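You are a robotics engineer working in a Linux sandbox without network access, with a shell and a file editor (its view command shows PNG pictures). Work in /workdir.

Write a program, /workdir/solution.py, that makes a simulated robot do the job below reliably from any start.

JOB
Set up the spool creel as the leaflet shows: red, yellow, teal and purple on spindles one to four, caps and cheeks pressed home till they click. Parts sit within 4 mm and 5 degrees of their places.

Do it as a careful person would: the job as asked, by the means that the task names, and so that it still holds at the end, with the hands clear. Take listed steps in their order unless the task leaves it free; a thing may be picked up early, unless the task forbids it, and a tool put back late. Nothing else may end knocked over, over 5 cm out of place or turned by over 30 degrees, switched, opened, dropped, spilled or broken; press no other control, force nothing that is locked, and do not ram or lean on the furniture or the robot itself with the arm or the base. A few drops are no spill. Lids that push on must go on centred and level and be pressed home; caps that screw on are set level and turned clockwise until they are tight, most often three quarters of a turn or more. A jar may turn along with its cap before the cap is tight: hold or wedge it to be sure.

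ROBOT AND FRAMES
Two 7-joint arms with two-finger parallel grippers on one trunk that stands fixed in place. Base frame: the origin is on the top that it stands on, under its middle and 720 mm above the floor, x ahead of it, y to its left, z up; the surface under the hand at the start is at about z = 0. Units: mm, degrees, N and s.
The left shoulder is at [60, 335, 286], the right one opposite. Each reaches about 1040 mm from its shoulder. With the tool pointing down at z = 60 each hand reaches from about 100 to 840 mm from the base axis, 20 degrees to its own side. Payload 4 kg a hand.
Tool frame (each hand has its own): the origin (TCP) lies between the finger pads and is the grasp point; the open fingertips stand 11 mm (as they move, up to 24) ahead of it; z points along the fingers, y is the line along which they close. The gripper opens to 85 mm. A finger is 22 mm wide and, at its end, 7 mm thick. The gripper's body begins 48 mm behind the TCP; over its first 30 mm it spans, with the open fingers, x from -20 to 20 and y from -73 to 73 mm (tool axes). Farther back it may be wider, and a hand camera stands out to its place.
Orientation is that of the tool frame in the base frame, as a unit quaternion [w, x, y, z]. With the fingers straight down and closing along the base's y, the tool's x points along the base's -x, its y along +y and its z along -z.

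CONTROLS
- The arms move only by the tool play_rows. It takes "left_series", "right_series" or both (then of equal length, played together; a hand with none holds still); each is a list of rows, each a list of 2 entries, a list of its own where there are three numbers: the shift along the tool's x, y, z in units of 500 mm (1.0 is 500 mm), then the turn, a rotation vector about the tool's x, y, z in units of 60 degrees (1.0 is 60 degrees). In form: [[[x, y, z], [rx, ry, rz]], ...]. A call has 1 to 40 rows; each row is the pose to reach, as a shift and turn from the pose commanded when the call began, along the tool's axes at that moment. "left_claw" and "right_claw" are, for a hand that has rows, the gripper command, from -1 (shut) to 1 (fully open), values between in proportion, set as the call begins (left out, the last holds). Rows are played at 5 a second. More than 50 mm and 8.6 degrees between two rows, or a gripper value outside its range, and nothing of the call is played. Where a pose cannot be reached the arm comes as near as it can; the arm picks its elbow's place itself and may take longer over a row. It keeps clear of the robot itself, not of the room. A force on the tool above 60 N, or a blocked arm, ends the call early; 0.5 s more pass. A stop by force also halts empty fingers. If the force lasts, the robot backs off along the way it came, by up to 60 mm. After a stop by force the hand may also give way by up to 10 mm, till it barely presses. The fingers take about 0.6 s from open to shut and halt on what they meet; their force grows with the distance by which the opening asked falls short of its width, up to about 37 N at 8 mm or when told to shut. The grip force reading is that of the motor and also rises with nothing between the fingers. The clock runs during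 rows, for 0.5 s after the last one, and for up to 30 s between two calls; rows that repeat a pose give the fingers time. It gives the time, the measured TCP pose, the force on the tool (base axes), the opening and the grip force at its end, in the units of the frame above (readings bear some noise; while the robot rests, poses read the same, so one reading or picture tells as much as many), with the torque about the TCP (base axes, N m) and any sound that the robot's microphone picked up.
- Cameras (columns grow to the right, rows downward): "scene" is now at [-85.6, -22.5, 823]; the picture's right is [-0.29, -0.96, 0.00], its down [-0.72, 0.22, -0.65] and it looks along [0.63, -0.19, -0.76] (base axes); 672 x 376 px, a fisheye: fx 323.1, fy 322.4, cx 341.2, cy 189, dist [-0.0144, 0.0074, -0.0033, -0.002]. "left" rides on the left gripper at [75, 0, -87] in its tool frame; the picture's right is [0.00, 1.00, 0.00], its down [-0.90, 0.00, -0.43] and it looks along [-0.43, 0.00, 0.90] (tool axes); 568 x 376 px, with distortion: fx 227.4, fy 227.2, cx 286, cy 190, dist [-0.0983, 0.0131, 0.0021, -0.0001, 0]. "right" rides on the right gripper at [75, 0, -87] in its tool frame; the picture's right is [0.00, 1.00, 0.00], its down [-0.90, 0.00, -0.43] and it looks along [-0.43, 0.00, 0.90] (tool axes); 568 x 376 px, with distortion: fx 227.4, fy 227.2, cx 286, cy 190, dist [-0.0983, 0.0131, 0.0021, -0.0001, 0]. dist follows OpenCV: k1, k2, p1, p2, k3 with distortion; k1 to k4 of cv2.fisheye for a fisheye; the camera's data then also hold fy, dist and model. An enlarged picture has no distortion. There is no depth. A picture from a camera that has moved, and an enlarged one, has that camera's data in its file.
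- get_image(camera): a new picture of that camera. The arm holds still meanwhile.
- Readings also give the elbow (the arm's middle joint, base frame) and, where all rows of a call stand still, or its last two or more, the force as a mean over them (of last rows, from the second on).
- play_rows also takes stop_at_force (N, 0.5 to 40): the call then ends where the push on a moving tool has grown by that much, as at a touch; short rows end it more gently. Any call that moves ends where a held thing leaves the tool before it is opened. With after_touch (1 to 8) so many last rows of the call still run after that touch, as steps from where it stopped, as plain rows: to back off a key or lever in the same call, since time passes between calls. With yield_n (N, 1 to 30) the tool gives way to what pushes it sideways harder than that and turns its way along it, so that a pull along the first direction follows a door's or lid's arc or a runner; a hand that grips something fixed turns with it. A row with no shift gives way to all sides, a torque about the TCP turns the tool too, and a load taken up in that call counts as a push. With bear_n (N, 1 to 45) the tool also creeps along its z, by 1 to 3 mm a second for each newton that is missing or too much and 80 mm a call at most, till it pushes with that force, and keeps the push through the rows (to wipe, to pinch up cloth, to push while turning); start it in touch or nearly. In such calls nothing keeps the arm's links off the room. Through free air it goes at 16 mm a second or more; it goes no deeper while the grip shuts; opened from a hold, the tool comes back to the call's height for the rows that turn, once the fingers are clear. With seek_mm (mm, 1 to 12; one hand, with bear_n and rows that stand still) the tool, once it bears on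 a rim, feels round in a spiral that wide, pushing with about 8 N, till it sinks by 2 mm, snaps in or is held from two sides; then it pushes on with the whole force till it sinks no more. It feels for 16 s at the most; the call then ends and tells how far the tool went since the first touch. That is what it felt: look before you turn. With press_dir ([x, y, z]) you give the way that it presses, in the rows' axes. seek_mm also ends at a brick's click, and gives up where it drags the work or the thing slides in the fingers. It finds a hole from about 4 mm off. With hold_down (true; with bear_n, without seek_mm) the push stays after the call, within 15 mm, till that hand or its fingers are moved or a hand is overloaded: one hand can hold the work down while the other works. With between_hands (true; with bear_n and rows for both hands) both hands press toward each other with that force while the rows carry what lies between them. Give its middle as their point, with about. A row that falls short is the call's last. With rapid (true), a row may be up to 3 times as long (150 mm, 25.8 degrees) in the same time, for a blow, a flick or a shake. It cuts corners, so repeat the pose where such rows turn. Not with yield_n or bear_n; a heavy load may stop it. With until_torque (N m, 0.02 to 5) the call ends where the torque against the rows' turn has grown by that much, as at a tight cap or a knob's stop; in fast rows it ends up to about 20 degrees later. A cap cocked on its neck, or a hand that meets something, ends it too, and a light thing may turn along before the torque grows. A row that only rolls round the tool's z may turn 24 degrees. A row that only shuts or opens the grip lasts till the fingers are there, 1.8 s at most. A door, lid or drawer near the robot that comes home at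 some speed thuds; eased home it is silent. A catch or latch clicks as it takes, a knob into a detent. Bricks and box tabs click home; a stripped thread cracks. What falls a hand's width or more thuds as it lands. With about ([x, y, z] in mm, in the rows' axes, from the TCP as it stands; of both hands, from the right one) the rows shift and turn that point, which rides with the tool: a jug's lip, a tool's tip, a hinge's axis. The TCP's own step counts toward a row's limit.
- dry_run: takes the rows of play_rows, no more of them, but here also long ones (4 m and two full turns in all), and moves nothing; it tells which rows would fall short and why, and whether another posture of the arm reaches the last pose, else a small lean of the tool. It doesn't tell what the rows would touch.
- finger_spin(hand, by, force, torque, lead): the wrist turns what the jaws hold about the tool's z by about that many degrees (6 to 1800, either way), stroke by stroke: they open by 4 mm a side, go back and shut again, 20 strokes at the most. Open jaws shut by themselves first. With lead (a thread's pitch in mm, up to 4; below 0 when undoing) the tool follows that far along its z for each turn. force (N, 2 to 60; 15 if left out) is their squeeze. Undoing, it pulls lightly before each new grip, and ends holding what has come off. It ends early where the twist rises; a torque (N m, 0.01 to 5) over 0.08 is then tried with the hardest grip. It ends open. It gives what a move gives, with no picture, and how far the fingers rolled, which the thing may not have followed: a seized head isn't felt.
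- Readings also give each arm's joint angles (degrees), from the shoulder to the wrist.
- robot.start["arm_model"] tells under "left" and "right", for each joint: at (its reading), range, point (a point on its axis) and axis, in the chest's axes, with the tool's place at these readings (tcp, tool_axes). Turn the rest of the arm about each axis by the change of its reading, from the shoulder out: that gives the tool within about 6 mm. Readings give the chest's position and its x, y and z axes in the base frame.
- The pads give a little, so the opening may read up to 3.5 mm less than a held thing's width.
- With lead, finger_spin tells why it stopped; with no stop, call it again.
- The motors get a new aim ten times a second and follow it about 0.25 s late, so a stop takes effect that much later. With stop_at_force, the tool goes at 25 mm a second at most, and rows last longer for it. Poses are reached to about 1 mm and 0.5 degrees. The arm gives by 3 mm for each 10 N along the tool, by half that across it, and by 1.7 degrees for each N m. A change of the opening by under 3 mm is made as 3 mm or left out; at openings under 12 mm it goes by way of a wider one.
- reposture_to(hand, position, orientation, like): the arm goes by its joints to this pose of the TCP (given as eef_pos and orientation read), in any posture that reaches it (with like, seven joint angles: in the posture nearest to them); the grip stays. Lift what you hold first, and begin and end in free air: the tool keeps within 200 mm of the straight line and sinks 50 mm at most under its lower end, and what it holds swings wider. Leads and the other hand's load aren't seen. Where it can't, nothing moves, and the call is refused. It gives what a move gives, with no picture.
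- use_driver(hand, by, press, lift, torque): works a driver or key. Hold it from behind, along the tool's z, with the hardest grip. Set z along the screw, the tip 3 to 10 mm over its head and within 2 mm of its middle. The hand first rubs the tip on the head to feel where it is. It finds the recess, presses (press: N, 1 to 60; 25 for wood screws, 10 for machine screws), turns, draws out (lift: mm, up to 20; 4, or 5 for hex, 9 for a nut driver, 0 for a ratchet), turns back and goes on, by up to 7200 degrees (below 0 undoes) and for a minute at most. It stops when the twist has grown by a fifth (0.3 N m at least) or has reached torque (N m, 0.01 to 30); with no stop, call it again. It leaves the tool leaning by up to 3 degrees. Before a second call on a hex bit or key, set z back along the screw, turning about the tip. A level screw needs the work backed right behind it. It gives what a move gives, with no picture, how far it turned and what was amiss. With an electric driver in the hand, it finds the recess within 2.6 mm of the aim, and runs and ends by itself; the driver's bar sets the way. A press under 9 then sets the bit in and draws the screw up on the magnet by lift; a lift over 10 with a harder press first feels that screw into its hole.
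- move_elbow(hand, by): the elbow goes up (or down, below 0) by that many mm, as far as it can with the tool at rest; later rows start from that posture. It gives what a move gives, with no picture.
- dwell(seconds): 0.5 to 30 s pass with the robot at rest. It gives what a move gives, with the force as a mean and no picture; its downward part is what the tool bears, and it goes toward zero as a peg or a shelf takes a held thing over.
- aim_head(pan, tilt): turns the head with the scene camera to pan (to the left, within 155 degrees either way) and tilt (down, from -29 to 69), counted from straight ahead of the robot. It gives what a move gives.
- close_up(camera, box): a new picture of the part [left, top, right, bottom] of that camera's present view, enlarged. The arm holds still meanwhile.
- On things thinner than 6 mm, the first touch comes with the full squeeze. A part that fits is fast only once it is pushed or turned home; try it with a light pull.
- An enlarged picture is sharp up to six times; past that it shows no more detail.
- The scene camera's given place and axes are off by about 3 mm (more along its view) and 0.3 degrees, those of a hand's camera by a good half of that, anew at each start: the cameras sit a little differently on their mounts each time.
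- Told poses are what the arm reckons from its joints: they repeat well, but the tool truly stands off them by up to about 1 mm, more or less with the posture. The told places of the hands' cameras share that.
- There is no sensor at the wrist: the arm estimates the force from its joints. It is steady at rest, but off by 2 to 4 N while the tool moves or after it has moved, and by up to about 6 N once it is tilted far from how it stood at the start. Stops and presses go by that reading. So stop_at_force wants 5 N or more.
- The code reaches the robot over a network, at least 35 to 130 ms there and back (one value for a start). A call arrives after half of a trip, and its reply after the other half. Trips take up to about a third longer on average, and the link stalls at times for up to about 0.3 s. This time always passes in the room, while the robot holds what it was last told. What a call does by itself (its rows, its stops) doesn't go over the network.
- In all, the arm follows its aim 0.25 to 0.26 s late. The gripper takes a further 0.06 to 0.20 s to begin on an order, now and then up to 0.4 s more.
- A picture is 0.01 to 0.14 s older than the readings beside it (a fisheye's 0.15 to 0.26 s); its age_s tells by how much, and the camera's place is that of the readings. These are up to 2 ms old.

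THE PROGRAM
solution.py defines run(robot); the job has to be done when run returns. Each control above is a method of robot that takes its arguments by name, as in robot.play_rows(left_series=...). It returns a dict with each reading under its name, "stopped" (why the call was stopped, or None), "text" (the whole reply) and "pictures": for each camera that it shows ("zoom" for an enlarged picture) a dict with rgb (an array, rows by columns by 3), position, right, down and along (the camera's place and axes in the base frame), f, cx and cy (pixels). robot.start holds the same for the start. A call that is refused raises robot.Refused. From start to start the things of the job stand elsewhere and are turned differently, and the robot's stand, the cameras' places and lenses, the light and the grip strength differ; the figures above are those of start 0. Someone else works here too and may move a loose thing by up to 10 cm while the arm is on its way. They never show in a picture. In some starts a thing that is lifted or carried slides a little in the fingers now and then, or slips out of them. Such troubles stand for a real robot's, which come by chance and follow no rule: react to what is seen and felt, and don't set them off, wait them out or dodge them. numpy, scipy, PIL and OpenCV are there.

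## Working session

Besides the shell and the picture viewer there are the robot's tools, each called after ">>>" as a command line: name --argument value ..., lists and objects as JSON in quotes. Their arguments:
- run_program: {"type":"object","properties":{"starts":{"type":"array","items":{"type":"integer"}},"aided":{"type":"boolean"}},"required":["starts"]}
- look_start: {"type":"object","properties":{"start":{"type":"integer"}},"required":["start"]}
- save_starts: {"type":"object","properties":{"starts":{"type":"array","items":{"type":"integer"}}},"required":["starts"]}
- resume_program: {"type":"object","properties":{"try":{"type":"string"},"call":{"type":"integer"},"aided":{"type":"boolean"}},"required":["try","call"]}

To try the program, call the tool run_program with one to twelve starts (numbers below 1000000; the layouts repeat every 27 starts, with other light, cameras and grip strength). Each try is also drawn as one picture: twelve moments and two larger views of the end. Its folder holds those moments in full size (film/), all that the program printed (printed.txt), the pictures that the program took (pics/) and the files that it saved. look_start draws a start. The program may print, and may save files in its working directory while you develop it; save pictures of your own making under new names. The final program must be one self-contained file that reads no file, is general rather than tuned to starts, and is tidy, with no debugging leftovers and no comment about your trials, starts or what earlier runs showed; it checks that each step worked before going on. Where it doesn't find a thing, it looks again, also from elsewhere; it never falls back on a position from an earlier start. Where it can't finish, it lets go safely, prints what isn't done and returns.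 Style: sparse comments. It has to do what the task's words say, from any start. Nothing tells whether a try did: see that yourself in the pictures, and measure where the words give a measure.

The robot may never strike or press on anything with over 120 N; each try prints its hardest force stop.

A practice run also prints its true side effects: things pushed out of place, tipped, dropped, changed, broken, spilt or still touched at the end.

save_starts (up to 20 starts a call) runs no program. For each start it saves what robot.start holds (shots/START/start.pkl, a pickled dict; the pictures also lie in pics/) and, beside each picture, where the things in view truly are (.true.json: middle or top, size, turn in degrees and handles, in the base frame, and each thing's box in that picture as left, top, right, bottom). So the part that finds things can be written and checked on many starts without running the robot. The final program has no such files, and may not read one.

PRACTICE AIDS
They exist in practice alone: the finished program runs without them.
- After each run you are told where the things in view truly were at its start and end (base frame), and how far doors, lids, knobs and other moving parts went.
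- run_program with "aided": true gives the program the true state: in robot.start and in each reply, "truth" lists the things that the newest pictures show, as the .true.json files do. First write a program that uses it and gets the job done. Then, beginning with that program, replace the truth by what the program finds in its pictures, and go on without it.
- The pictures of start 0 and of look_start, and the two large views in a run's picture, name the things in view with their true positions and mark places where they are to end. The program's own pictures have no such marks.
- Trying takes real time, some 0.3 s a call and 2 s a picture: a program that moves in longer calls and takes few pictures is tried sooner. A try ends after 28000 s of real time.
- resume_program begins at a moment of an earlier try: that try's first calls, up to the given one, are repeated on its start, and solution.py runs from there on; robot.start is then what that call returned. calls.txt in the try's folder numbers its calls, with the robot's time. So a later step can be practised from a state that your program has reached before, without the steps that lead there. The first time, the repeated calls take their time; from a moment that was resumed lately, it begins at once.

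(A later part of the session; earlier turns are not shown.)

```bash
cd /workdir; cat src/f_bench.py
```

```text
# ---------------------------------------------------------------- how each kind of part is handled

@dataclasses.dataclass
class Grasp:
    pose: np.ndarray        # of the tool in the part's frame
    width: float
    opening: float          # of the fingers as they come down
    cost: float
    let_go: float           # height over the seat at which the fingers open


def grasps(width, height, depth, tilts, cost=0.0, let_go=0.0, ways=(np.eye(4),)):
    """Grasps whose fingertips reach depth beyond the point at that height on the part's axis, the best tilt first.
    They close along the part's y, unless other ways are given."""
    return [Grasp(shift(z=height) @ way @ pointing_down(0, tilt) @ shift(z=depth - fingertip(width)),
                  width, width + spare, cost + 0.7 * rank + extra, let_go)
            for way in ways for spare, extra in ((13, 0), (5, 25)) for rank, tilt in enumerate(tilts)]


@dataclasses.dataclass
class Kind:
    solid: Solid
    grasps: list
    turns: np.ndarray       # that leave the part the same
    free: tuple             # 0 for the turn that can't be seen
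    entry: float            # height over its seat at which it meets the spindle, slot or notch
    flat: np.ndarray        # how it lies when it has fallen over
    hop: float = 2.5        # the step in which it feels for the way in
    slide: tuple = (2.5, 0.4, 2)    # how it may shift in the fingers: along them, across and down
    slack: float = 7.0      # how much the fingers open to let go
    least: float = 0.63     # the share of its outline that has to show before it counts as found
    clicks: bool = False

    @property
    def upright(self):
        return shift(z=-self.solid.low[2])

    @property
    def long(self):
        return bool(self.solid.radius > 100)


ANY_WAY = np.array([turn(z=yaw) for yaw in range(0, 360, 15)])
TWO_WAYS = ANY_WAY[::12]
EITHER_END = np.concatenate([ANY_WAY, shift(z=70) @ turn(x=180) @ ANY_WAY])
ROLLED = np.concatenate([TWO_WAYS @ turn(x=roll) for roll in (0, -8, 8, -14, 14, -20, 20, -28, 28)])
ROUND, ANGULAR = (1, 1, 1, 1, 1, 0), (1, 1, 1, 1, 1, 1)
SLANTS = (45, -45, 55, -35, 35, -55, 90)
EDGEWISE, ENDWISE = [turn(z=90)], [turn(x=roll) @ shift(x) for x in (0, -6, 6) for roll in (90, -90)]
GRASPS = {
    "washer": [*grasps(38, 2.5, 3, (32, 26, 40), let_go=6), *grasps(38, 0, 0.5, (0,), 12, let_go=25),
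               *grasps(38, 2.5, 0, (-20, -35, 50), 30, let_go=25)],
    "spool": [*grasps(51.5, 55, 15, (0, 12, -12, 25, 38)), *grasps(49, 40, 12, SLANTS, 8),
              *grasps(70, 35, 8, (0,), 15, ways=ENDWISE[:1])],
    "cap": [*grasps(21, 10, 6, (0, 12, -12)), *grasps(21, 11.5, 2.5, SLANTS + (25, -25), 8),
            *grasps(21, 9, 2.5, (90, -90), 20, ways=[shift(z=-5), shift(z=5)]),
            *grasps(19.8, 9.9, 3, (0,), 20, ways=ENDWISE), *grasps(21, 7, 2.5, (135, -135, 125, -125), 20),
            *grasps(24, 9, 3, (0,), 50, ways=[turn(x=roll) for roll in (45, -45, 135, -135)])],
    "cheek": [*grasps(12, 45, 15, (0, 12, -12, 25, 38)), *grasps(12, 28, -10, (45, -45, 55, -55), 12),
              *grasps(72, 32, -1.5, (45, -45, 135, -135), 12, ways=EDGEWISE),
              *grasps(72, 28, 1.5, (90, -90, 70, -70, 110, -110), 20, ways=EDGEWISE),
              *grasps(40, -13, 1.5, (90, -90, 70, -70, 110, -110), 20, ways=EDGEWISE),
              *grasps(71.3, 22.6, 1.5, (0, 20, -20), 20, ways=ENDWISE[:2])],
    "reed": [*grasps(6, 48, 14, (20, 28, 12, 0)),
             *grasps(61.6, 30.8, 5.5, (0, -15), 20, ways=[shift(-70) @ turn(x=roll) for roll in (90, -90)])],
    "bar": [*grasps(9.5, 0, 6, (12, 0, 22), let_go=3),
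            *grasps(9.5, 0, 2, (0, 20, -20), 30, let_go=3, ways=[shift(x) for x in (0, -45, 45, -88, 88)])],
}
KINDS = {
    "washer": Kind(WASHER, GRASPS["washer"], ANY_WAY, ROUND, TIP - 25.5, np.eye(4)),
    "spool": Kind(SPOOL, GRASPS["spool"], EITHER_END, ROUND, TIP - 30, shift(-35, 0, 24.6) @ turn(y=90)),
    "cap": Kind(CAP, GRASPS["cap"], ANY_WAY, ROUND, TIP - 103.5, shift(-10, 0, 10.4) @ turn(y=90),
                least=0.72, clicks=True),
    "cheek": Kind(CHEEK, GRASPS["cheek"], TWO_WAYS, ANGULAR, 14, shift(z=6) @ turn(x=-90),
                  hop=1.4, slide=(1.2, 0.4, 1.5), clicks=True),
    "reed": Kind(REED, GRASPS["reed"], TWO_WAYS, ANGULAR, 46, shift(0, -31, 7.2) @ turn(x=-90),
                 hop=2, slide=(1, 0.4, 5)),
    "bar": Kind(BAR, GRASPS["bar"], ROLLED, (1, 1, 1, 0, 1, 1), 22, shift(z=8.3), hop=2, slide=(2.5, 0.4, 1), slack=3),
}
OFF_SHADOW = [shift(*5 * T[:2, 0]) for T in ANY_WAY[::4]]    # a cap's shadow draws its pattern to one side
ALSO_RESTS = {"cap": [*OFF_SHADOW, *ANY_WAY[::2] @ KINDS["cap"].flat, shift(z=19.8) @ turn(x=180)],
              "cheek": [shift(z=36) @ turn(y=angle) @ shift(z=-22.6) for angle in (90, -90, 180)]}
STEPS = [*[("washer", shift(x, y, 25.5)) for x, y in SPINDLES],
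         *[(yarn + " spool", shift(x, y, 30)) for yarn, (x, y) in zip(YARNS, SPINDLES)],
         *[("cap", shift(x, y, 103.5)) for x, y in SPINDLES],
         *[("cheek", shift(x, y, 24.5) @ turn(z=90)) for x, y in SLOTS],
         ("reed", shift(0, -40, 36.5)),
         *[("bar", shift(0, y, 65.5)) for y in (-19, -61)]]
IN_RACK = [*[("cheek", shift(x, y, 19.5)) for x, y in CHEEK_PLACES], ("reed", shift(0, -85, 16)),
           *[("bar", shift(0, y, 21)) for y in (25.5, -29.5)]]
FIXTURES = {"leaflet": LEAFLET, "base": BASE, "rack": RACK, "board": BOARD}
TABLE, WIDTH = ((-60, 740), (-800, 800)), 1236


def kind_of(name):
    return KINDS[name.split()[-1]]


def new_part(name, pose):
    return Thing(kind_of(name).solid, pose, name)


def misplacement(part, seat):
    """How far a part is from lying in that seat, whichever way round: the larger of its mm and its degrees."""
    kind, middle = kind_of(part.name), shift(*part.solid.middle)
    offs = [numbers(inv(seat @ middle) @ part.pose @ T @ middle) * kind.free for T in kind.turns]
    return np.linalg.norm(np.reshape(offs, (-1, 2, 3)), axis=2).max(1).min()


def leeway(part, shifts, turns, axes=np.eye(3)):
    """A spread for fitting in the part's own axes, from one along and about other axes."""
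    shares = (axes @ part.pose[:3, :3]).T ** 2
    return np.sqrt(np.r_[shares @ np.square(shifts), shares @ np.square(turns)]) * kind_of(part.name).free


def on_table(pose):
    return shift(*pose[:2, 3]) @ turn(z=yaw_of(pose))


class Bench:
    """What stands on the table, as last seen. Loose parts stand upright by themselves; the others that are still to
    be fitted are in the rack or have fallen. Placed parts are kept in the base's frame."""

    def __init__(self, hands):
        self.hands = hands
        self.posts = [Thing(POST, shift(*hand.arm.shoulder[:2])) for hand in hands]
        self.mast = Thing(MAST_FOOT, np.eye(4))
        self.room = [Thing(Solid(Piece(3000, 3000, (-500, 0))), np.eye(4)),
                     rod(np.array([0, 0, 90]), np.array([-100, 0, 800]), 25),
                     rod(np.array([-100, -30, 800]), np.array([-100, 30, 800]), 70)]
        self.fixtures, self.scores, self.studied = {}, {}, set()
        self.spots = grid((0, 680), (-760, 760), 40.0).reshape(-1, 3)
        self.unseen = np.ones(len(self.spots), bool)
        self.loose, self.racked, self.fallen, self.placed = [], [], [], []

    @property
    def base(self):
        return self.fixtures["base"]

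    @property
    def parts(self):
        return self.fallen + self.racked + self.loose

    def forget(self, part):
        for parts in (self.loose, self.racked, self.fallen):
            parts[:] = [p for p in parts if p is not part]

    def remaining(self):
        return [(name, seat) for name, seat in STEPS if not any(apart(part.pose, seat) < 1 for part in self.placed)]

    def named(self, name):
        return [part for part in self.parts if part.name == name]

    def assembled(self):
        return [part.at(self.base.pose @ part.pose) for part in self.placed]

    def things(self, *without):
        everything = [*self.fixtures.values(), *self.parts, self.mast, *self.posts]
        return [t for t in everything if t not in without] + self.assembled()

    def obstacles(self, *without):
        """The same with the room; the base comes piece by piece, so that each spindle counts by itself."""
        base = self.fixtures.get("base")
        bits = [Thing(Solid(p), base.pose) for p in BASE.pieces if not p.cut] if base else []
        return self.things(base, *without) + bits + self.room

    def on_top(self, part):
        return np.abs(self.spots - part.middle)[:, :2].max(1).min() < 70

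    def has_room_for(self, part, overlap):
        """Whether this part would be over the table, and nothing else is known to be there."""
        edges = apply(part.pose, part.solid.outline(1e3 * UP)[0])
        rough = [self.fixtures[name] for name in (["leaflet"] if part.solid is CAP else ["leaflet", "rack"])]
        others = self.things(part, *rough) + self.room[:1]
        known = any(t.solid is part.solid and np.linalg.norm(t.middle - part.middle) < 13 for t in others)
        in_the_open = self.on_top(part) and self.fixtures["leaflet"].distance(part.middle) > 2
        return in_the_open and not known and all(t.distance(edges).min() > -overlap for t in others)

    def level_at(self, point, name):
        """The height of what a part at this place would rest on."""
        level = 0.0
        for fixture, top in (("board", 8), ("rack", 6), ("base", DECK)):
            if fixture in self.fixtures:
                spot = apply(inv(self.fixtures[fixture].pose), point)
                if FIXTURES[fixture].pieces[0].distance(spot * [1, 1, 0] + UP) < 0:
                    level = top
                if (fixture, name) == ("board", "washer") and np.linalg.norm(spot[:2] - PEGS, axis=1).min() < 16:
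                    level = 16
        return level

    def find_fixtures(self, views):
        for name, solid in FIXTURES.items():
            if self.scores.get(name, 0) < 1.8 * PATTERNS[name].least:
                area = ((350, 740), (-500, 500)) if name == "leaflet" else TABLE
                for score, pose in PATTERNS[name].search(views, *area)[:1]:
                    if score > self.scores.get(name, 0):
                        self.fixtures[name], self.scores[name] = Thing(solid, pose, name), score
                        if name == "rack":
                            self.racked = [new_part(part, pose @ place) for part, place in IN_RACK]

    def find_walls(self, views):
        x, y = self.fixtures["leaflet"].middle[:2]
        far = PATTERNS["far wall"].search(views, (x + 90, x + 230), (y + 480, y + 480))[0][1][0, 3]
        side = PATTERNS["side wall"].search(views, (500, 500), (-900, -400))[0][1][1, 3]
        between = np.abs(self.spots[:, 1] - side - WIDTH / 2) < WIDTH / 2 - 20
        self.spots = self.spots[between & (self.spots[:, 0] < far - 40)]
        self.unseen = np.ones(len(self.spots), bool)
        self.room += [Thing(Solid(Piece((far - 10, 3000), 3000, 3000)), np.eye(4)),
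                      Thing(Solid(Piece(3000, (-3000, side + 3), 3000)), np.eye(4))]

    def yarn_of(self, views, pose):
        """The colour of the spool at this pose, if its side shows."""
        angles = np.radians(np.arange(0, 360, 10))
        side = apply(pose, [(25 * np.cos(a), 25 * np.sin(a), z) for a in angles for z in range(12, 62, 8)])
        shares = np.zeros(len(YARNS))
        for view in views:
            seen = side[view.sees(side, [Thing(SPOOL, pose)])]
            if len(seen) > 5:
                shares = np.maximum(shares, [view.likeness(yarn, seen[None]).mean() for yarn in YARNS])
        return YARNS[shares.argmax()] if shares.max() > 0.2 else None

    def sightings(self, views, name, pattern, x, y):
        """Scores and poses of a pattern, each on the level that a part would rest on there."""
        for score, pose in PATTERNS[pattern].search(views, x, y, 16 if name == "washer" else 0):
            level = self.level_at(pose[:3, 3], name)
            middle = apply(pose, [0, 0, PATTERNS[pattern].marks[0][1]])
            middle = views[0].on_level(views[0].project(middle), middle[2] - pose[2, 3] + level)
            yield score, shift(*middle[:2], level) @ turn(z=yaw_of(pose))

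    def take_stock(self, views, x=TABLE[0], y=TABLE[1]):
        """Brings the list of loose parts up to date with what these views show of that area."""
        screens = self.things(*self.parts) + [part.boxed(10) for part in self.racked + self.fallen]
        screens += [link for hand in self.hands for link in hand.links()[:2]]
        taken = [thing.boxed(3) for thing in self.things(*self.parts, self.fixtures.get("board"))]

        def shows(part, screens, margin):
            top = apply(part.pose, (0.6 * ANY_WAY[::6, :3, 0] + 1.2 * UP) * part.solid.high)
            return np.any([view.sees(top, screens, margin) for view in views], 0).mean()

        def in_sight(part):
            clear = self.on_top(part) and all(t.distance(part.middle) > 0 for t in taken)
            return clear and shows(part, screens + found, 0) > 0.6

        found = []
        for name in ("spool", "washer", "cap"):
            for score, pose in self.sightings(views, name, name, x, y):
                part = new_part(name, pose)
                if name == "spool":
                    yarn = self.yarn_of(views, pose)
                    known = [p.name for p in self.loose if p.solid is SPOOL and apart(p.pose, pose) < 15]
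                    part.name = f"{yarn} spool" if yarn else known[0] if known and score > 0.5 else None
                if part.name and in_sight(part):
                    starts = [part.at(pose @ T) for T in [np.eye(4), *OFF_SHADOW * (name == "cap")]]
                    fits = [fit(views, start, (6, 6, 0.3, 0, 0, 0), screens + found) for start in starts]
                    part.pose, share = best_of((T, share * in_sight(part.at(T))) for T, share in fits)
                    if share > KINDS[name].least:
                        found.append(part)
                        self.scores[part] = score * share
        for old in self.loose:
            inside = x[0] + 15 < old.middle[0] < x[1] - 15 and y[0] + 15 < old.middle[1] < y[1] - 15
            again = any(p.solid is old.solid and apart(p.pose, old.pose) < 22 for p in found)
            if not again and not (inside and shows(old, screens + found, 20) == 1):
                found.append(old)
        self.loose = found
        within = np.all((self.spots[:, :2] > (x[0], y[0])) & (self.spots[:, :2] < (x[1], y[1])), axis=1)
        self.unseen &= ~(within & np.any([view.sees(self.spots + 10 * UP, screens + found, 10) for view in views], 0))

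    def guesses(self, view, name, x, y):
        """The ways that a stray part of that name might stand or lie in this area of a picture."""
        kind, short = kind_of(name), name.split()[-1]
        if short in PATTERNS:
            rests = [kind.upright, *ALSO_RESTS.get(short, ())]
            for _, pose in list(self.sightings([view], short, short, x, y))[:5]:
                if short != "spool" or name.startswith(self.yarn_of([view], pose) or ""):
                    yield from (pose @ rest for rest in rests)
        if "flat " + name in PATTERNS:
            for _, pose in list(self.sightings([view], name, "flat " + name, x, y))[:6]:
                yield from (shift(z=z) @ pose @ kind.flat for z in ((0, 12, 24) if pose[2, 3] == 6 else (0,)))
        yield from (self.fixtures["rack"].pose @ place for part, place in IN_RACK if part == name)
        cocked = [shift(z=10) @ turn(y=s * 690 / kind.solid.high[0]) for s in (-1, 1) if kind.free is not ROUND]
        seats = [self.base.pose @ seat for part, seat in self.remaining() if part == name]
        yield from (seat @ T for seat in seats for T in [np.eye(4), *cocked])
```

```bash
cd /workdir; cat src/g_plan.py
```

```text
# ---------------------------------------------------------------- choosing postures and ways

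PARKED = np.array([0, -25, 0, 50, 0, 55, 90.0])
CARRY = 138.0


def crowding(gaps, ample, least):
    """A cost that grows as the gaps shrink, and is infinite where one is too small."""
    return np.where(gaps.min(-1) < least, np.inf, (np.clip(1 - gaps / ample, 0, None) ** 2).sum(-1) * 8)


def lift_of(part):
    """How far a part has to rise to pass over everything."""
    return max(CARRY - part.corners()[:, 2].min(), 12)


def upward(lows, rise):
    """Tracks: for each pose, those on the way straight up from it."""
    return np.stack([shift(z=rise * t) @ lows for t in (0, 0.08, 0.2, 0.35, 0.55, 0.75, 1)], 1)


def aside(poses, ahead):
    """The tool moved so that its camera sees what was under the load."""
    across = unit(poses[..., :3, 1] * [1, 1, 0])
    moved = poses.copy()
    moved[..., :3, 3] += ahead * np.cross(across, UP) + 22 * across
    return moved


def from_above(tools):
    return (tools[:, 2, 2] < -0.5) & (np.abs(tools[:, 2, 1]) < 0.5)


class Planner:
    def __init__(self, bench):
        self.bench = bench
        self.tried, self.shunned = [], []

    def around(self, hand):
        """What the links of this hand's arm have to keep clear of."""
        return self.bench.obstacles(self.bench.posts[self.bench.hands.index(hand)], *self.bench.parts)

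    def stances(self, hand, tracks, cost):
        """The best posture at the end of each track of tool poses, with its cost."""
        best, postures = np.full(len(tracks), np.inf), np.zeros((len(tracks), 7))
        things = self.around(hand) + [link for h in self.bench.hands if h is not hand for link in h.links(PARKED)]
        for third in range(-75, 76, 15):
            joints, room = hand.arm.inverse(tracks.reshape(-1, 4, 4), third)
            joints, room = joints.reshape(len(tracks), -1, 7), room.reshape(len(tracks), -1).min(1)
            here = cost + crowding(room[:, None], 40, 5) + (third / 45) ** 2 + (np.ptp(joints, axis=1).max(1) / 40) ** 2
            for side, posture in self.shunned:
                here += 12 * (side == hand.side) * np.exp(-(np.abs(joints[:, -1] - posture).max(1) / 25) ** 2)
            live = np.flatnonzero(here < best)
            if len(live):
                balls = hand.arm.link_balls(joints[live][:, [0, -1]].reshape(-1, 7)).reshape(len(live), -1, 4)
                here = here[live] + crowding(clearance(balls, things, 70), 70, 12)
                better = live[here < best[live]]
                best[better], postures[better] = here[here < best[live]], joints[better, -1]
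        return best, postures

    def room_for(self, tracks, gap, *without, least=0.5):
        """The cost of how near the hand comes to things along each track."""
        gaps = clearance(place_balls(tracks, hand_balls(round(min(gap, 85)))), self.bench.obstacles(*without), 18)
        return crowding(gaps, 18, least) + crowding(gaps, 3, least) / 2 + (tracks[:, 0, 2, 1] / 0.3) ** 2

    def placings(self, part, grasp, tool, *without):
        """The ways to set a part down where it is, with the tool so in its frame: its poses, tracks and costs."""
        kind = kind_of(part.name)
        seats = (part.pose @ kind.turns)[from_above(part.pose @ kind.turns @ tool)]
        if not len(seats):
            return seats, seats, np.array([np.inf])
        tracks = upward(shift(z=grasp.let_go) @ seats @ tool, lift_of(part) - grasp.let_go)
        tracks = np.concatenate([tracks, aside(tracks[:, -1:], -15 if kind.long else 40)], 1)
        return seats, tracks, self.room_for(tracks, grasp.width + kind.slack, *without, least=-1.5)

    def pick(self, part, seat, *without):
        """The cost, hand, posture over the part, turn of the part and grasp that suit both the part and its seat."""
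        kind, best = kind_of(part.name), (np.inf,)
        for grasp in sorted(kind.grasps, key=lambda grasp: grasp.cost):
            turns = kind.turns[from_above(part.pose @ kind.turns @ grasp.pose)]
            if not len(turns) or grasp.cost > best[0]:
                continue
            ups = upward(part.pose @ turns @ grasp.pose, lift_of(part))
            up_cost = self.room_for(ups, grasp.opening, part, *without)
            if not np.isfinite(up_cost.min()):
                continue
            _, downs, down_cost = self.placings(part.at(seat), grasp, grasp.pose, part, *without)
            for hand in self.bench.hands if np.isfinite(down_cost.min()) else ():
                (a, starts), (b, ends) = self.stances(hand, ups, up_cost), self.stances(hand, downs, down_cost)
                total = (a + np.abs(starts - hand.joints).max(1) / 200)[:, None] + b + grasp.cost
                total += np.abs(starts[:, None] - ends).max(2) / 120
                if total.min() < best[0]:
                    i = total.min(1).argmin()
                    best = total.min(), hand, starts[i], turns[i], grasp
        return best

    def place(self, hand, seat):
        """The posture beside the seat, and the part's pose in it."""
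        seats, tracks, cost = self.placings(hand.held.at(seat), hand.grasp, inv(hand.held.pose))
        if np.isfinite(cost.min()):
            cost, postures = self.stances(hand, tracks, cost)
            cost += np.abs(postures - hand.joints).max(1) / 120
        if not np.isfinite(cost.min()):
            raise Awkward(f"the {hand.held.name} can't be set down as it is held")
        return postures[cost.argmin()], seats[cost.argmin()]

    def resting_places(self, part):
        """Poses in which the part could stand or lie in the clear, the handiest first."""
        bench, kind = self.bench, kind_of(part.name)
        low, high = bench.spots.min(0) + [140, 70, -1], bench.spots.max(0) - [140, 70, -1]
        spots = bench.spots[np.all((bench.spots > low) & (bench.spots < high), axis=1) & ~bench.unseen]
        others, rests = bench.things(part) + bench.room[1:], []
        for lie, turns in ((kind.upright, ANY_WAY[:1 if kind.free is ROUND else 12:3]), (kind.flat, ANY_WAY[::3])):
            poses = np.array([shift(*spot) @ T @ lie for spot in spots for T in turns])
            room = clearance(place_balls(poses, part.boxed(0).solid.balls), others, 70).min(1)
            worth = room - np.linalg.norm(poses[:, :3, 3] - part.middle, axis=1) / 25 - np.abs(poses[:, 1, 3]) / 15
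            chosen = []
            for pose in poses[room > 15][np.argsort(-worth[room > 15])]:
                if all(apart(pose, other) > 110 or np.linalg.norm(rotvec(inv(other) @ pose)) > 1 for other in chosen):
                    chosen.append(pose)
            rests += chosen[:8 * len(turns)]
        return rests

    def relay(self, part, seat):
        """A resting place from which the part can go to its seat or be stood up, and the plan to take it there."""
        rests = self.resting_places(part)
        for rest in rests:
            cost, *plan = self.pick(part, rest)
            onward = (self.pick(part.at(rest), goal, part)[0] for goal in [seat, *rests[:4]])
            if np.isfinite(cost) and any(map(np.isfinite, onward)):
                return rest, plan
        return None

    def meeting(self, giver, taker, grasp):
        """Postures in mid-air from which one hand can take the other's load, and the load's turn for that grasp."""
        poses = np.concatenate([shift(330, 0, 400) @ ANY_WAY @ turn(x=roll) for roll in (45, -45)])
        gives = poses @ inv(giver.held.pose)
        spin = min(TWO_WAYS, key=lambda T: (giver.held.pose @ T @ grasp.pose)[0, 0])
        tracks = np.stack([poses @ spin @ grasp.pose @ shift(z=-back) for back in (0, 50, 100)], 1)
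        facing = 20 * gives[:, 1, 2] * np.sign(giver.arm.shoulder[1])
        (a, held), (b, ready) = self.stances(giver, gives[:, None], facing), self.stances(taker, tracks, facing)
        return held[(a + b).argmin()], ready[(a + b).argmin()], spin

    def vantage(self, hand, point, distance, seen_from=(), part=None):
        """A posture from which the hand's camera sees the point, and from another side than before. A part there is
        to be hidden little, and to be seen in depth from the two sides together."""
        back = shift(*-(LENS + distance * unit(np.array([-0.25, 0, 1]))))
        tilts = (-30, -15, 0, 15, 35)
        poses = np.concatenate([shift(*point) @ ANY_WAY @ pointing_down(0, tilt) @ back for tilt in tilts])
        eyes = poses[:, :3] @ [*LENS, 1]
        cost = crowding(clearance(place_balls(poses, hand.balls()), self.bench.obstacles(), 60), 60, 25)
        cost += 6 * (1 + poses[:, 2, 2])
        for T in seen_from:
            cost += 5 * np.maximum(0, poses[:, :3, 1] @ T[:3, 1]) ** 2
            if part:
                line = T[:3, 1] if kind_of(part.name).free is ROUND else part.pose[:3, 0]
                cost += 25 * np.exp(-(np.cross(unit(eyes - point), unit(apply(T, LENS) - point)) @ line / 0.35) ** 2)
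        if part:
            marks = apply(part.pose, np.random.default_rng(0).choice(part.solid.outline(1e3 * UP)[0], 24))
            rays = np.tile(marks, (len(eyes), 1)), np.repeat(eyes, 24, 0)
            hidden = [thing.hides(*rays) for thing in self.bench.things(part)]
            cost += 40 * np.any(hidden, 0).reshape(-1, 24).mean(1)
        cost, postures = self.stances(hand, poses[:, None], cost)
        cost += np.abs(postures - hand.joints).max(1) / 120
        return cost.min(), postures[cost.argmin()]

    def touching(self, part, tracks, cost):
        """The hand, its posture and the number of the track that suit shut fingertips best."""
        cost, options = cost + self.room_for(tracks, 0, *self.bench.fallen, least=-1.5), []
        for hand in self.bench.hands:
            total, postures = self.stances(hand, tracks, cost)
            total += np.abs(postures - hand.joints).max(1) / 40
            options.append((total.min(), hand, postures[total.argmin()], total.argmin()))
        total, *best = min(options, key=lambda option: option[0])
        if not np.isfinite(total):
            raise Lost(part, "is where the fingers can't get at it")
        return best

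    def pressing(self, part):
        """The hand, its posture over a part, and the pose in which its shut fingertips rest on the part."""
        top = part.pose @ shift(z=part.solid.high[2]) @ kind_of(part.name).turns
        tools = np.concatenate([top @ pointing_down(yaw, tilt) @ shift(z=-fingertip(0))
                                for yaw, tilt in ((0, 0), (25, 0), (-25, 0), (0, 15), (0, -15))])
        hand, posture, k = self.touching(part, upward(tools, CARRY - top[0, 2, 3]), 600 * (1 + tools[:, 2, 2]))
        return hand, posture, tools[k]

    def dragging(self, part):
        """The same with the fingertips' edge just behind the top of a part, and the shift that draws it clear."""
        above = part.middle + np.outer(np.arange(60), UP)
        top = above[part.distance(above) < 5][-1] - 5 * UP
        things, steps = self.bench.obstacles(part), ANY_WAY[:, :3, 0]
        poses = np.array([[shift(*2 * UP + step * far) @ part.pose for far in (8, 20, 35)] for step in steps])
        cost = crowding(clearance(place_balls(poses, part.solid.balls), things, 3), 3, -2)
        cost += crowding(clearance(np.c_[top + 35 * steps, np.zeros(len(steps))], things, 70), 70, 0)
        edges = np.concatenate([ANY_WAY @ pointing_down(0, tilt) @ shift(11 * np.sign(tilt), 0, -fingertip(0))
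                                for tilt in (0, 25, -25, 45, -45, 60)])
        best, lift = np.argsort(cost)[:5], CARRY - top[2]
        tools = np.concatenate([shift(*top - 3 * step) @ edges for step in steps[best]])
        ways = np.repeat([shift(*40 * step) for step in steps[best]], len(edges), 0)
        tracks = np.concatenate([upward(ways @ tools, lift), upward(tools, lift)], 1)
        hand, posture, k = self.touching(part, tracks, 10 * np.repeat(cost[best], len(edges)))
        return hand, posture, tools[k], ways[k]

    def is_free(self, hand, way):
        """Whether the arm may swing through these postures; near the ends it may be as close to things as there."""
        joints = np.concatenate([np.linspace(a, b, int(np.abs(b - a).max() / 3) + 2) for a, b in zip(way, way[1:])])
        poses = hand.arm.forward(joints)[0]
        other = [link for h in self.bench.hands if h is not hand for link in h.links()]
        other += [h.load for h in self.bench.hands if h is not hand and h.held]
        low = Thing(Solid(Piece(3000, 3000, (-500, 75))), np.eye(4))
        gone = np.r_[0, np.cumsum(np.abs(np.diff(joints, axis=0)).max(1))][:, None]
        for balls, things in ((place_balls(poses, hand.balls()), self.bench.obstacles() + other + [low]),
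                              (hand.arm.link_balls(joints), self.around(hand) + other)):
            gaps = clearance(balls, things, 25)
            need = np.minimum(np.minimum(gaps[0] + 0.3 * gone, gaps[-1] + 0.3 * (gone[-1] - gone)) - 3, 18)
            if np.any(gaps < need):
                return False
        return True

    def ways(self, hand, goal):
        """Lists of postures that lead to the goal, the plainest first."""
        start = hand.joints
        yield [start, goal]

        def lifted(joints, by):
            higher, room = hand.arm.inverse(shift(z=by) @ hand.arm.forward(joints[None])[0], joints[2])
            return higher[0] if room[0] > 2 else joints

        for by in (40, 100, 200, 300):
            yield [start, lifted((start + goal) / 2, by), goal]
            yield [start, lifted(start, by), lifted(goal, by), goal]
        random = np.random.default_rng(0)
        for k in range(150):
            a, b = lifted(start, random.uniform(0, 300)), lifted(goal, random.uniform(0, 300))
            middle = lifted(a + (b - a) * random.uniform(size=7), 100) + random.normal(size=7) * (5 + k / 8)
            yield [start, a, np.clip(middle, *(hand.arm.limits + [5, -5]).T), b, goal]

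    def travel(self, hand, goal):
        if np.abs(hand.joints - goal).max() < 1:
            return
        way = next((way for way in self.ways(hand, goal) if self.is_free(hand, way)), None)
        if way is None:
            raise Awkward("the arm finds no free way")
        for a, b in zip(way, way[1:]):
            if np.abs(b - a).max() > 0.5:
                hand.swing(a, b)

    def go(self, hand, goal):
        """Takes this arm to a posture, with the other one out of its way."""
        self.tried = [(hand.side, goal)]
        for other in self.bench.hands:
            if other is not hand and np.abs(other.joints - PARKED).max() > 8:
                self.travel(other, PARKED)
        self.travel(hand, goal)
```

```bash
cd /workdir; cat src/a_geom.py src/e_hand.py
```

```text
"""Sets up the spool creel: washers, spools, caps, cheeks, reed and tension bars, in the leaflet's order."""
import contextlib
import dataclasses
import functools
import itertools
import re

import cv2
import numpy as np
from scipy.ndimage import gaussian_filter1d
from scipy.optimize import least_squares
from scipy.spatial.transform import Rotation

UP = np.array([0.0, 0.0, 1.0])


# ---------------------------------------------------------------- poses (4 x 4, mm and degrees)

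def shift(x=0.0, y=0.0, z=0.0):
    T = np.eye(4)
    T[:3, 3] = x, y, z
    return T


def turn(x=0.0, y=0.0, z=0.0):
    T = np.eye(4)
    T[:3, :3] = Rotation.from_rotvec([x, y, z], degrees=True).as_matrix()
    return T


def inv(T):
    return np.linalg.inv(T)


def apply(T, points):
    return np.asarray(points, float) @ T[:3, :3].T + T[:3, 3]


def rotvec(T):
    return Rotation.from_matrix(T[:3, :3]).as_rotvec(degrees=True)


def unit(v):
    return v / np.maximum(np.linalg.norm(v, axis=-1, keepdims=True), 1e-9)


def yaw_of(T):
    return np.degrees(np.arctan2(T[1, 0], T[0, 0]))


def lean_of(T):
    return np.degrees(np.arccos(np.clip(T[2, 2], -1, 1)))


def apart(A, B):
    return np.linalg.norm(A[:3, 3] - B[:3, 3])


def numbers(T):
    return np.r_[T[:3, 3], rotvec(T)]


def pose_of(six):
    return shift(*six[:3]) @ turn(*six[3:])


def blend(A, B, t):
    T = A @ turn(*rotvec(inv(A) @ B) * t)
    T[:3, 3] = A[:3, 3] + (B[:3, 3] - A[:3, 3]) * t
    return T


# ---------------------------------------------------------------- shapes

class Piece:
    """A box, or a cylinder along one axis, between two corners; a cut one is taken out of its solid."""

    def __init__(self, x, y, z, axis=None, cut=False, drawn=True):
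        span = np.array([(-s, s) if np.isscalar(s) else s for s in (x, y, z)], float)
        self.middle, self.half = span.mean(1), np.ptp(span, axis=1) / 2
        self.axis, self.cut, self.drawn = axis, cut, drawn

    def distance(self, points):
        p = np.abs(points - self.middle)
        if self.axis is None:
            d = p - self.half
        else:
            a, b, c = self.axis, (self.axis + 1) % 3, (self.axis + 2) % 3
            d = np.stack([p[..., a] - self.half[a], np.hypot(p[..., b], p[..., c]) - self.half[b]], -1)
        return np.linalg.norm(np.maximum(d, 0), axis=-1) + np.minimum(d.max(-1), 0)

    def creases(self, step):
        """Yields points, their tangents and two normals of the faces that meet there."""
        E = np.eye(3)
        if self.axis is None:
            for a, s, t in itertools.product(range(3), (-1, 1), (-1, 1)):
                u, v = E[(a + 1) % 3] * s, E[(a + 2) % 3] * t
                points = self.middle + (u + v) * self.half + self.along(a, step)
                yield [np.broadcast_to(w, points.shape) for w in (points, E[a], u, v)]
            return
        a, radius = self.axis, self.half[(self.axis + 1) % 3]
        angle = np.linspace(0, 2 * np.pi, max(24, int(2 * np.pi * radius / step)), endpoint=False)[:, None]
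        out = np.cos(angle) * E[(a + 1) % 3] + np.sin(angle) * E[(a + 2) % 3]
        for s in (-1, 1):
            points = self.middle + out * radius + E[a] * s * self.half[a]
            yield [np.broadcast_to(w, points.shape) for w in (points, np.cross(E[a], out), out, E[a] * s)]

    def flanks(self, eye, step):
        """Yields the two lines where a cylinder's side turns away from the eye."""
        axis, radius = np.eye(3)[self.axis], self.half[(self.axis + 1) % 3]
        to_eye = (eye - self.middle) * (1 - axis)
        cos = radius / max(np.linalg.norm(to_eye), 1e-6)
        for s in (-1, 1) if cos < 0.7 else ():
            out = unit(to_eye) * cos + np.cross(axis, unit(to_eye)) * s * np.sqrt(1 - cos ** 2)
            points = self.middle + out * radius + self.along(self.axis, step)
            yield [np.broadcast_to(w, points.shape) for w in (points, axis, out)]

    def along(self, a, step):
        n = max(2, int(2 * self.half[a] / step))
        return np.outer((2 * np.arange(n) + 1) / n - 1, np.eye(3)[a] * self.half[a])


class Easel(Piece):
    """A box whose side toward -y leans back by 30 degrees."""

    def distance(self, points):
        return np.maximum(super().distance(points), (points - self.middle + self.half) @ [0, -0.866, 0.5])


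class Solid:
    def __init__(self, *pieces, step=2.0):
        self.pieces, self.step = pieces, step
        self.low = np.min([p.middle - p.half for p in pieces if not p.cut], 0)
        self.high = np.max([p.middle + p.half for p in pieces if not p.cut], 0)
        self.middle, self.radius = (self.low + self.high) / 2, np.linalg.norm(self.high - self.low) / 2
        self.sharp = None

    def distance(self, points):
        d = np.min([p.distance(points) for p in self.pieces if not p.cut], 0)
        return np.max([d] + [0.02 - p.distance(points) for p in self.pieces if p.cut], 0)

    def outline(self, eye):
        """Points, tangents and outward directions of the edges that may show from the eye."""
        if self.sharp is None:
            found = [edge for p in self.pieces if p.drawn for edge in p.creases(self.step)]
            P, T, U, V = (np.concatenate(c) for c in zip(*found))
            sides = np.array([s * U + t * V for s in (-1, 1) for t in (-1, 1)])
            empty = self.distance(P + 0.2 * sides) > 0
            keep = empty.sum(0) % 2 == 1
            self.sharp = P[keep], T[keep], unit((sides * empty[..., None]).sum(0))[keep]
        lines = [line for p in self.pieces if p.drawn and p.axis is not None and not p.cut
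                 for line in p.flanks(eye, self.step)]
        return [np.concatenate(c) for c in zip(self.sharp, *lines)]

    def balls(self):
        """Rows of x, y, z and radius that fill the solid, with the corners of its boxes."""
        rows = []
        for p in self.pieces:
            if p.cut:
                continue
            r = p.half.min()
            n = np.ceil(2 * (p.half - r) / max(1.3 * r, 7)).astype(int) + 1
            grid = np.array(list(itertools.product(*map(np.linspace, r - p.half, p.half - r, n)))) + p.middle
            grid = grid[p.distance(grid) < 0.5 - r]
            rim = np.concatenate([edge[0][::1 if p.axis is None else 2] for edge in p.creases(1e3)])
            if p.axis is None:
                rim = p.middle + p.half * np.array(list(itertools.product((-1, 1), repeat=3)))
            rows += [np.c_[grid, np.full(len(grid), r)], np.c_[rim, np.zeros(len(rim))]]
        return np.concatenate(rows)


class Thing:
    def __init__(self, solid, pose, name=""):
        self.solid, self.pose, self.name = solid, pose, name

    @property
    def middle(self):
        return apply(self.pose, self.solid.middle)

    def at(self, pose):
        return Thing(self.solid, pose, self.name)

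    def boxed(self, margin):
        return Thing(Solid(Piece(*zip(self.solid.low - margin, self.solid.high + margin))), self.pose)

    def corners(self):
        return apply(self.pose, list(itertools.product(*zip(self.solid.low, self.solid.high))))

    def distance(self, points):
        return self.solid.distance((points - self.pose[:3, 3]) @ self.pose[:3, :3])

    def hides(self, points, eye):
        """Which of the points this thing hides from the eye."""
        to_eye, reach = unit(eye - points), np.linalg.norm(eye - points, axis=1)
        near = np.linalg.norm(np.cross(self.middle - points, to_eye), axis=1) < self.solid.radius
        live, gone, hidden = np.flatnonzero(near), np.zeros(len(points)), np.zeros(len(points), bool)
        for _ in range(60):
            if not len(live):
                break
            d = self.distance(points[live] + to_eye[live] * gone[live, None])
            hidden[live[d < 0]] = True
            gone[live] += np.maximum(d, 0.8)
            live = live[(d >= 0) & (gone[live] < reach[live])]
        return hidden


class Hopeless(Exception):
    """The job can't be finished."""


class Hiccup(Exception):
    """A step did not work out; it may be tried again."""


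class Refusal(Hiccup):
    """The robot won't make a move."""


class Awkward(Hiccup):
    """The part in the fingers has to be set down and taken anew."""


class Lost(Hiccup):
    """A part is not where it was taken to be."""

    def __init__(self, part, how):
        super().__init__(f"the {part.name} {how}")
        self.part = part


def pointing_down(yaw, tilt=0.0):
    """The tool's orientation. Its camera looks toward yaw; a positive tilt brings the camera over the TCP."""
    return turn(z=yaw) @ turn(y=180 + tilt)


class Hand:
    """One hand's moves and pictures, and what it holds."""

    def __init__(self, robot, side, reading, sounds):
        self.robot, self.side, self.reading, self.sounds = robot, side, reading, sounds
        self.arm = Arm(robot.start, side)
        self.correction, self.calibrated = np.eye(4), False
        self.held, self.grasp = None, None

    def call(self, control, **arguments):
        try:
            reply = getattr(self.robot, control)(**arguments)
        except self.robot.Refused as refusal:
            raise Refusal(f"{control} was refused: {refusal}") from None
        self.reading.update(reply)
        self.sounds += re.findall("snap|pop", str(reply.get("heard")))
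        if self.held and ("left the tool" in str(reply.get("stopped")) or self.gap < self.grasp.width / 2 - 1):
            load, self.held = self.load, None
            raise Lost(load, "slipped out of the fingers")
        return reply

    @property
    def pose(self):
        T = shift(*self.reading[self.side + "_eef_pos"])
        T[:3, :3] = Rotation.from_quat(np.roll(self.reading[self.side + "_orientation"], -1)).as_matrix()
        return T

    @property
    def joints(self):
        return np.array(self.reading[self.side + "_joint angles"], float)

    @property
    def gap(self):
        return self.reading[self.side + "_finger_gap"]

    @property
    def load(self):
        """What it holds, where that is now."""
        return self.held.at(self.pose @ self.held.pose)

    def balls(self):
        """The hand and its load, in the tool's frame."""
        load = [place_balls(self.held.pose, self.held.solid.balls)] if self.held else []
        return np.concatenate([hand_balls(round(self.gap)), *load])

    def lowest(self, pose):
        """The height of the lowest point of the hand and its load, with the tool at that pose."""
        balls = place_balls(pose, self.balls())
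        return (balls[:, 2] - balls[:, 3]).min()

    def links(self, joints=None):
        T, points, _ = (a[0] for a in self.arm.forward((self.joints if joints is None else joints)[None]))
        return [rod(points[1], points[3], 52), rod(points[3], points[5], 48), rod(points[5], apply(T, -150 * UP), 48),
                Thing(Solid(Piece((-56, 98), 46, (-178, -80)), Piece(20, 75, (-97, 24))), T)]

    def series(self, goals, step, rest):
        start = here = self.pose
        poses = []
        for goal in goals:
            n = int(max(apart(here, goal) / step, np.linalg.norm(rotvec(inv(here) @ goal)) / 6)) + 1
            poses += [blend(here, goal, (i + 1) / n) for i in range(n)]
            here = goal
        steps = [inv(start) @ T for T in poses + poses[-1:] * rest]
        return {self.side + "_series": [[(S[:3, 3] / 500).tolist(), (rotvec(S) / 60).tolist()] for S in steps[:40]]}

    def move(self, *goals, step=20.0, rest=1, **options):
        """Straight lines through the goals."""
        return self.call("play_rows", **self.series(goals, step, rest), **options)

    def approach(self, *goals, **options):
        """The same, gently, where nothing should be met."""
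        met = self.move(*goals, stop_at_force=10, **options)["stopped"]
        if met or apart(self.pose, goals[-1]) > 3.5:
            raise Hiccup("the hand met something" if met else "the arm falls short")

    def settle(self, goal, within=0.6):
        """To the goal, and then by what it still falls short."""
        for _ in range(3):
            self.move(goal, step=15.0, rest=2)
            if apart(self.pose @ shift(z=40), goal @ shift(z=40)) < within:
                break

    def open(self, opening, rest=4):
        return self.call("play_rows", **{self.side + "_series": [[[0, 0, 0], [0, 0, 0]]] * rest,
                                         self.side + "_claw": float(np.clip(opening / 42.5 - 1, -1, 1))})

    def swing(self, start, goal):
        """By the joints from one posture to another, in hops that stay near a straight line."""
        poses = self.arm.forward(np.linspace(start, goal, 9))[0]
        path, span = poses[:, :3, 3], np.abs(goal - start).max()
        bulge = np.linalg.norm(path - np.linspace(path[0], path[-1], 9), axis=1).max()
        if bulge < 90 and path[:, 2].min() > path[[0, -1], 2].min() - 30 and span < 130:
            orientation = np.roll(Rotation.from_matrix(poses[-1, :3, :3]).as_quat(), 1)
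            with contextlib.suppress(*[Refusal] * int(span > 20)):
                reply = self.call("reposture_to", hand=self.side, position=path[-1].tolist(),
                                  orientation=orientation.tolist(), like=goal.tolist())
                if reply["stopped"]:
                    raise Hiccup(reply["stopped"])
                return
        self.swing(start, (start + goal) / 2)
        self.swing((start + goal) / 2, goal)

    def look(self, points=None, margin=0.0):
        """A picture of its camera, enlarged to hold these points."""
        eye, T = self.robot.start["pictures"][self.side], self.pose
        size = np.array(eye["rgb"].shape[1::-1], float)
        low, high = np.zeros(2), size
        if points is not None:
            p = (apply(inv(T), points) - LENS) @ LENS_AXES.T
            p[:, 2] = np.maximum(p[:, 2], 0.55 * np.linalg.norm(p[:, :2], axis=1))
            K = np.array([[eye["f"], 0, eye["cx"]], [0, eye["fy"], eye["cy"]], [0, 0, 1]])
            pixels = cv2.projectPoints(p, np.zeros(3), np.zeros(3), K, np.array(eye["dist"], float))[0][:, 0]
            pad = margin * eye["f"] / p[:, 2:]
            low, high = np.clip((pixels - pad).min(0), 0, size), np.clip((pixels + pad).max(0), 0, size)
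            half = size / 2 * np.clip(((high - low) / size).max(), 1 / 6, 1)
            middle = np.clip((low + high) / 2, half, size - half)
            low, high = middle - half, middle + half
        reply = self.call("close_up", camera=self.side, box=[int(round(v)) for v in (*low, *high)])
        return View(reply["pictures"]["zoom"], T @ self.correction @ inv(T), [Thing(fingers(round(self.gap)), T)])
```

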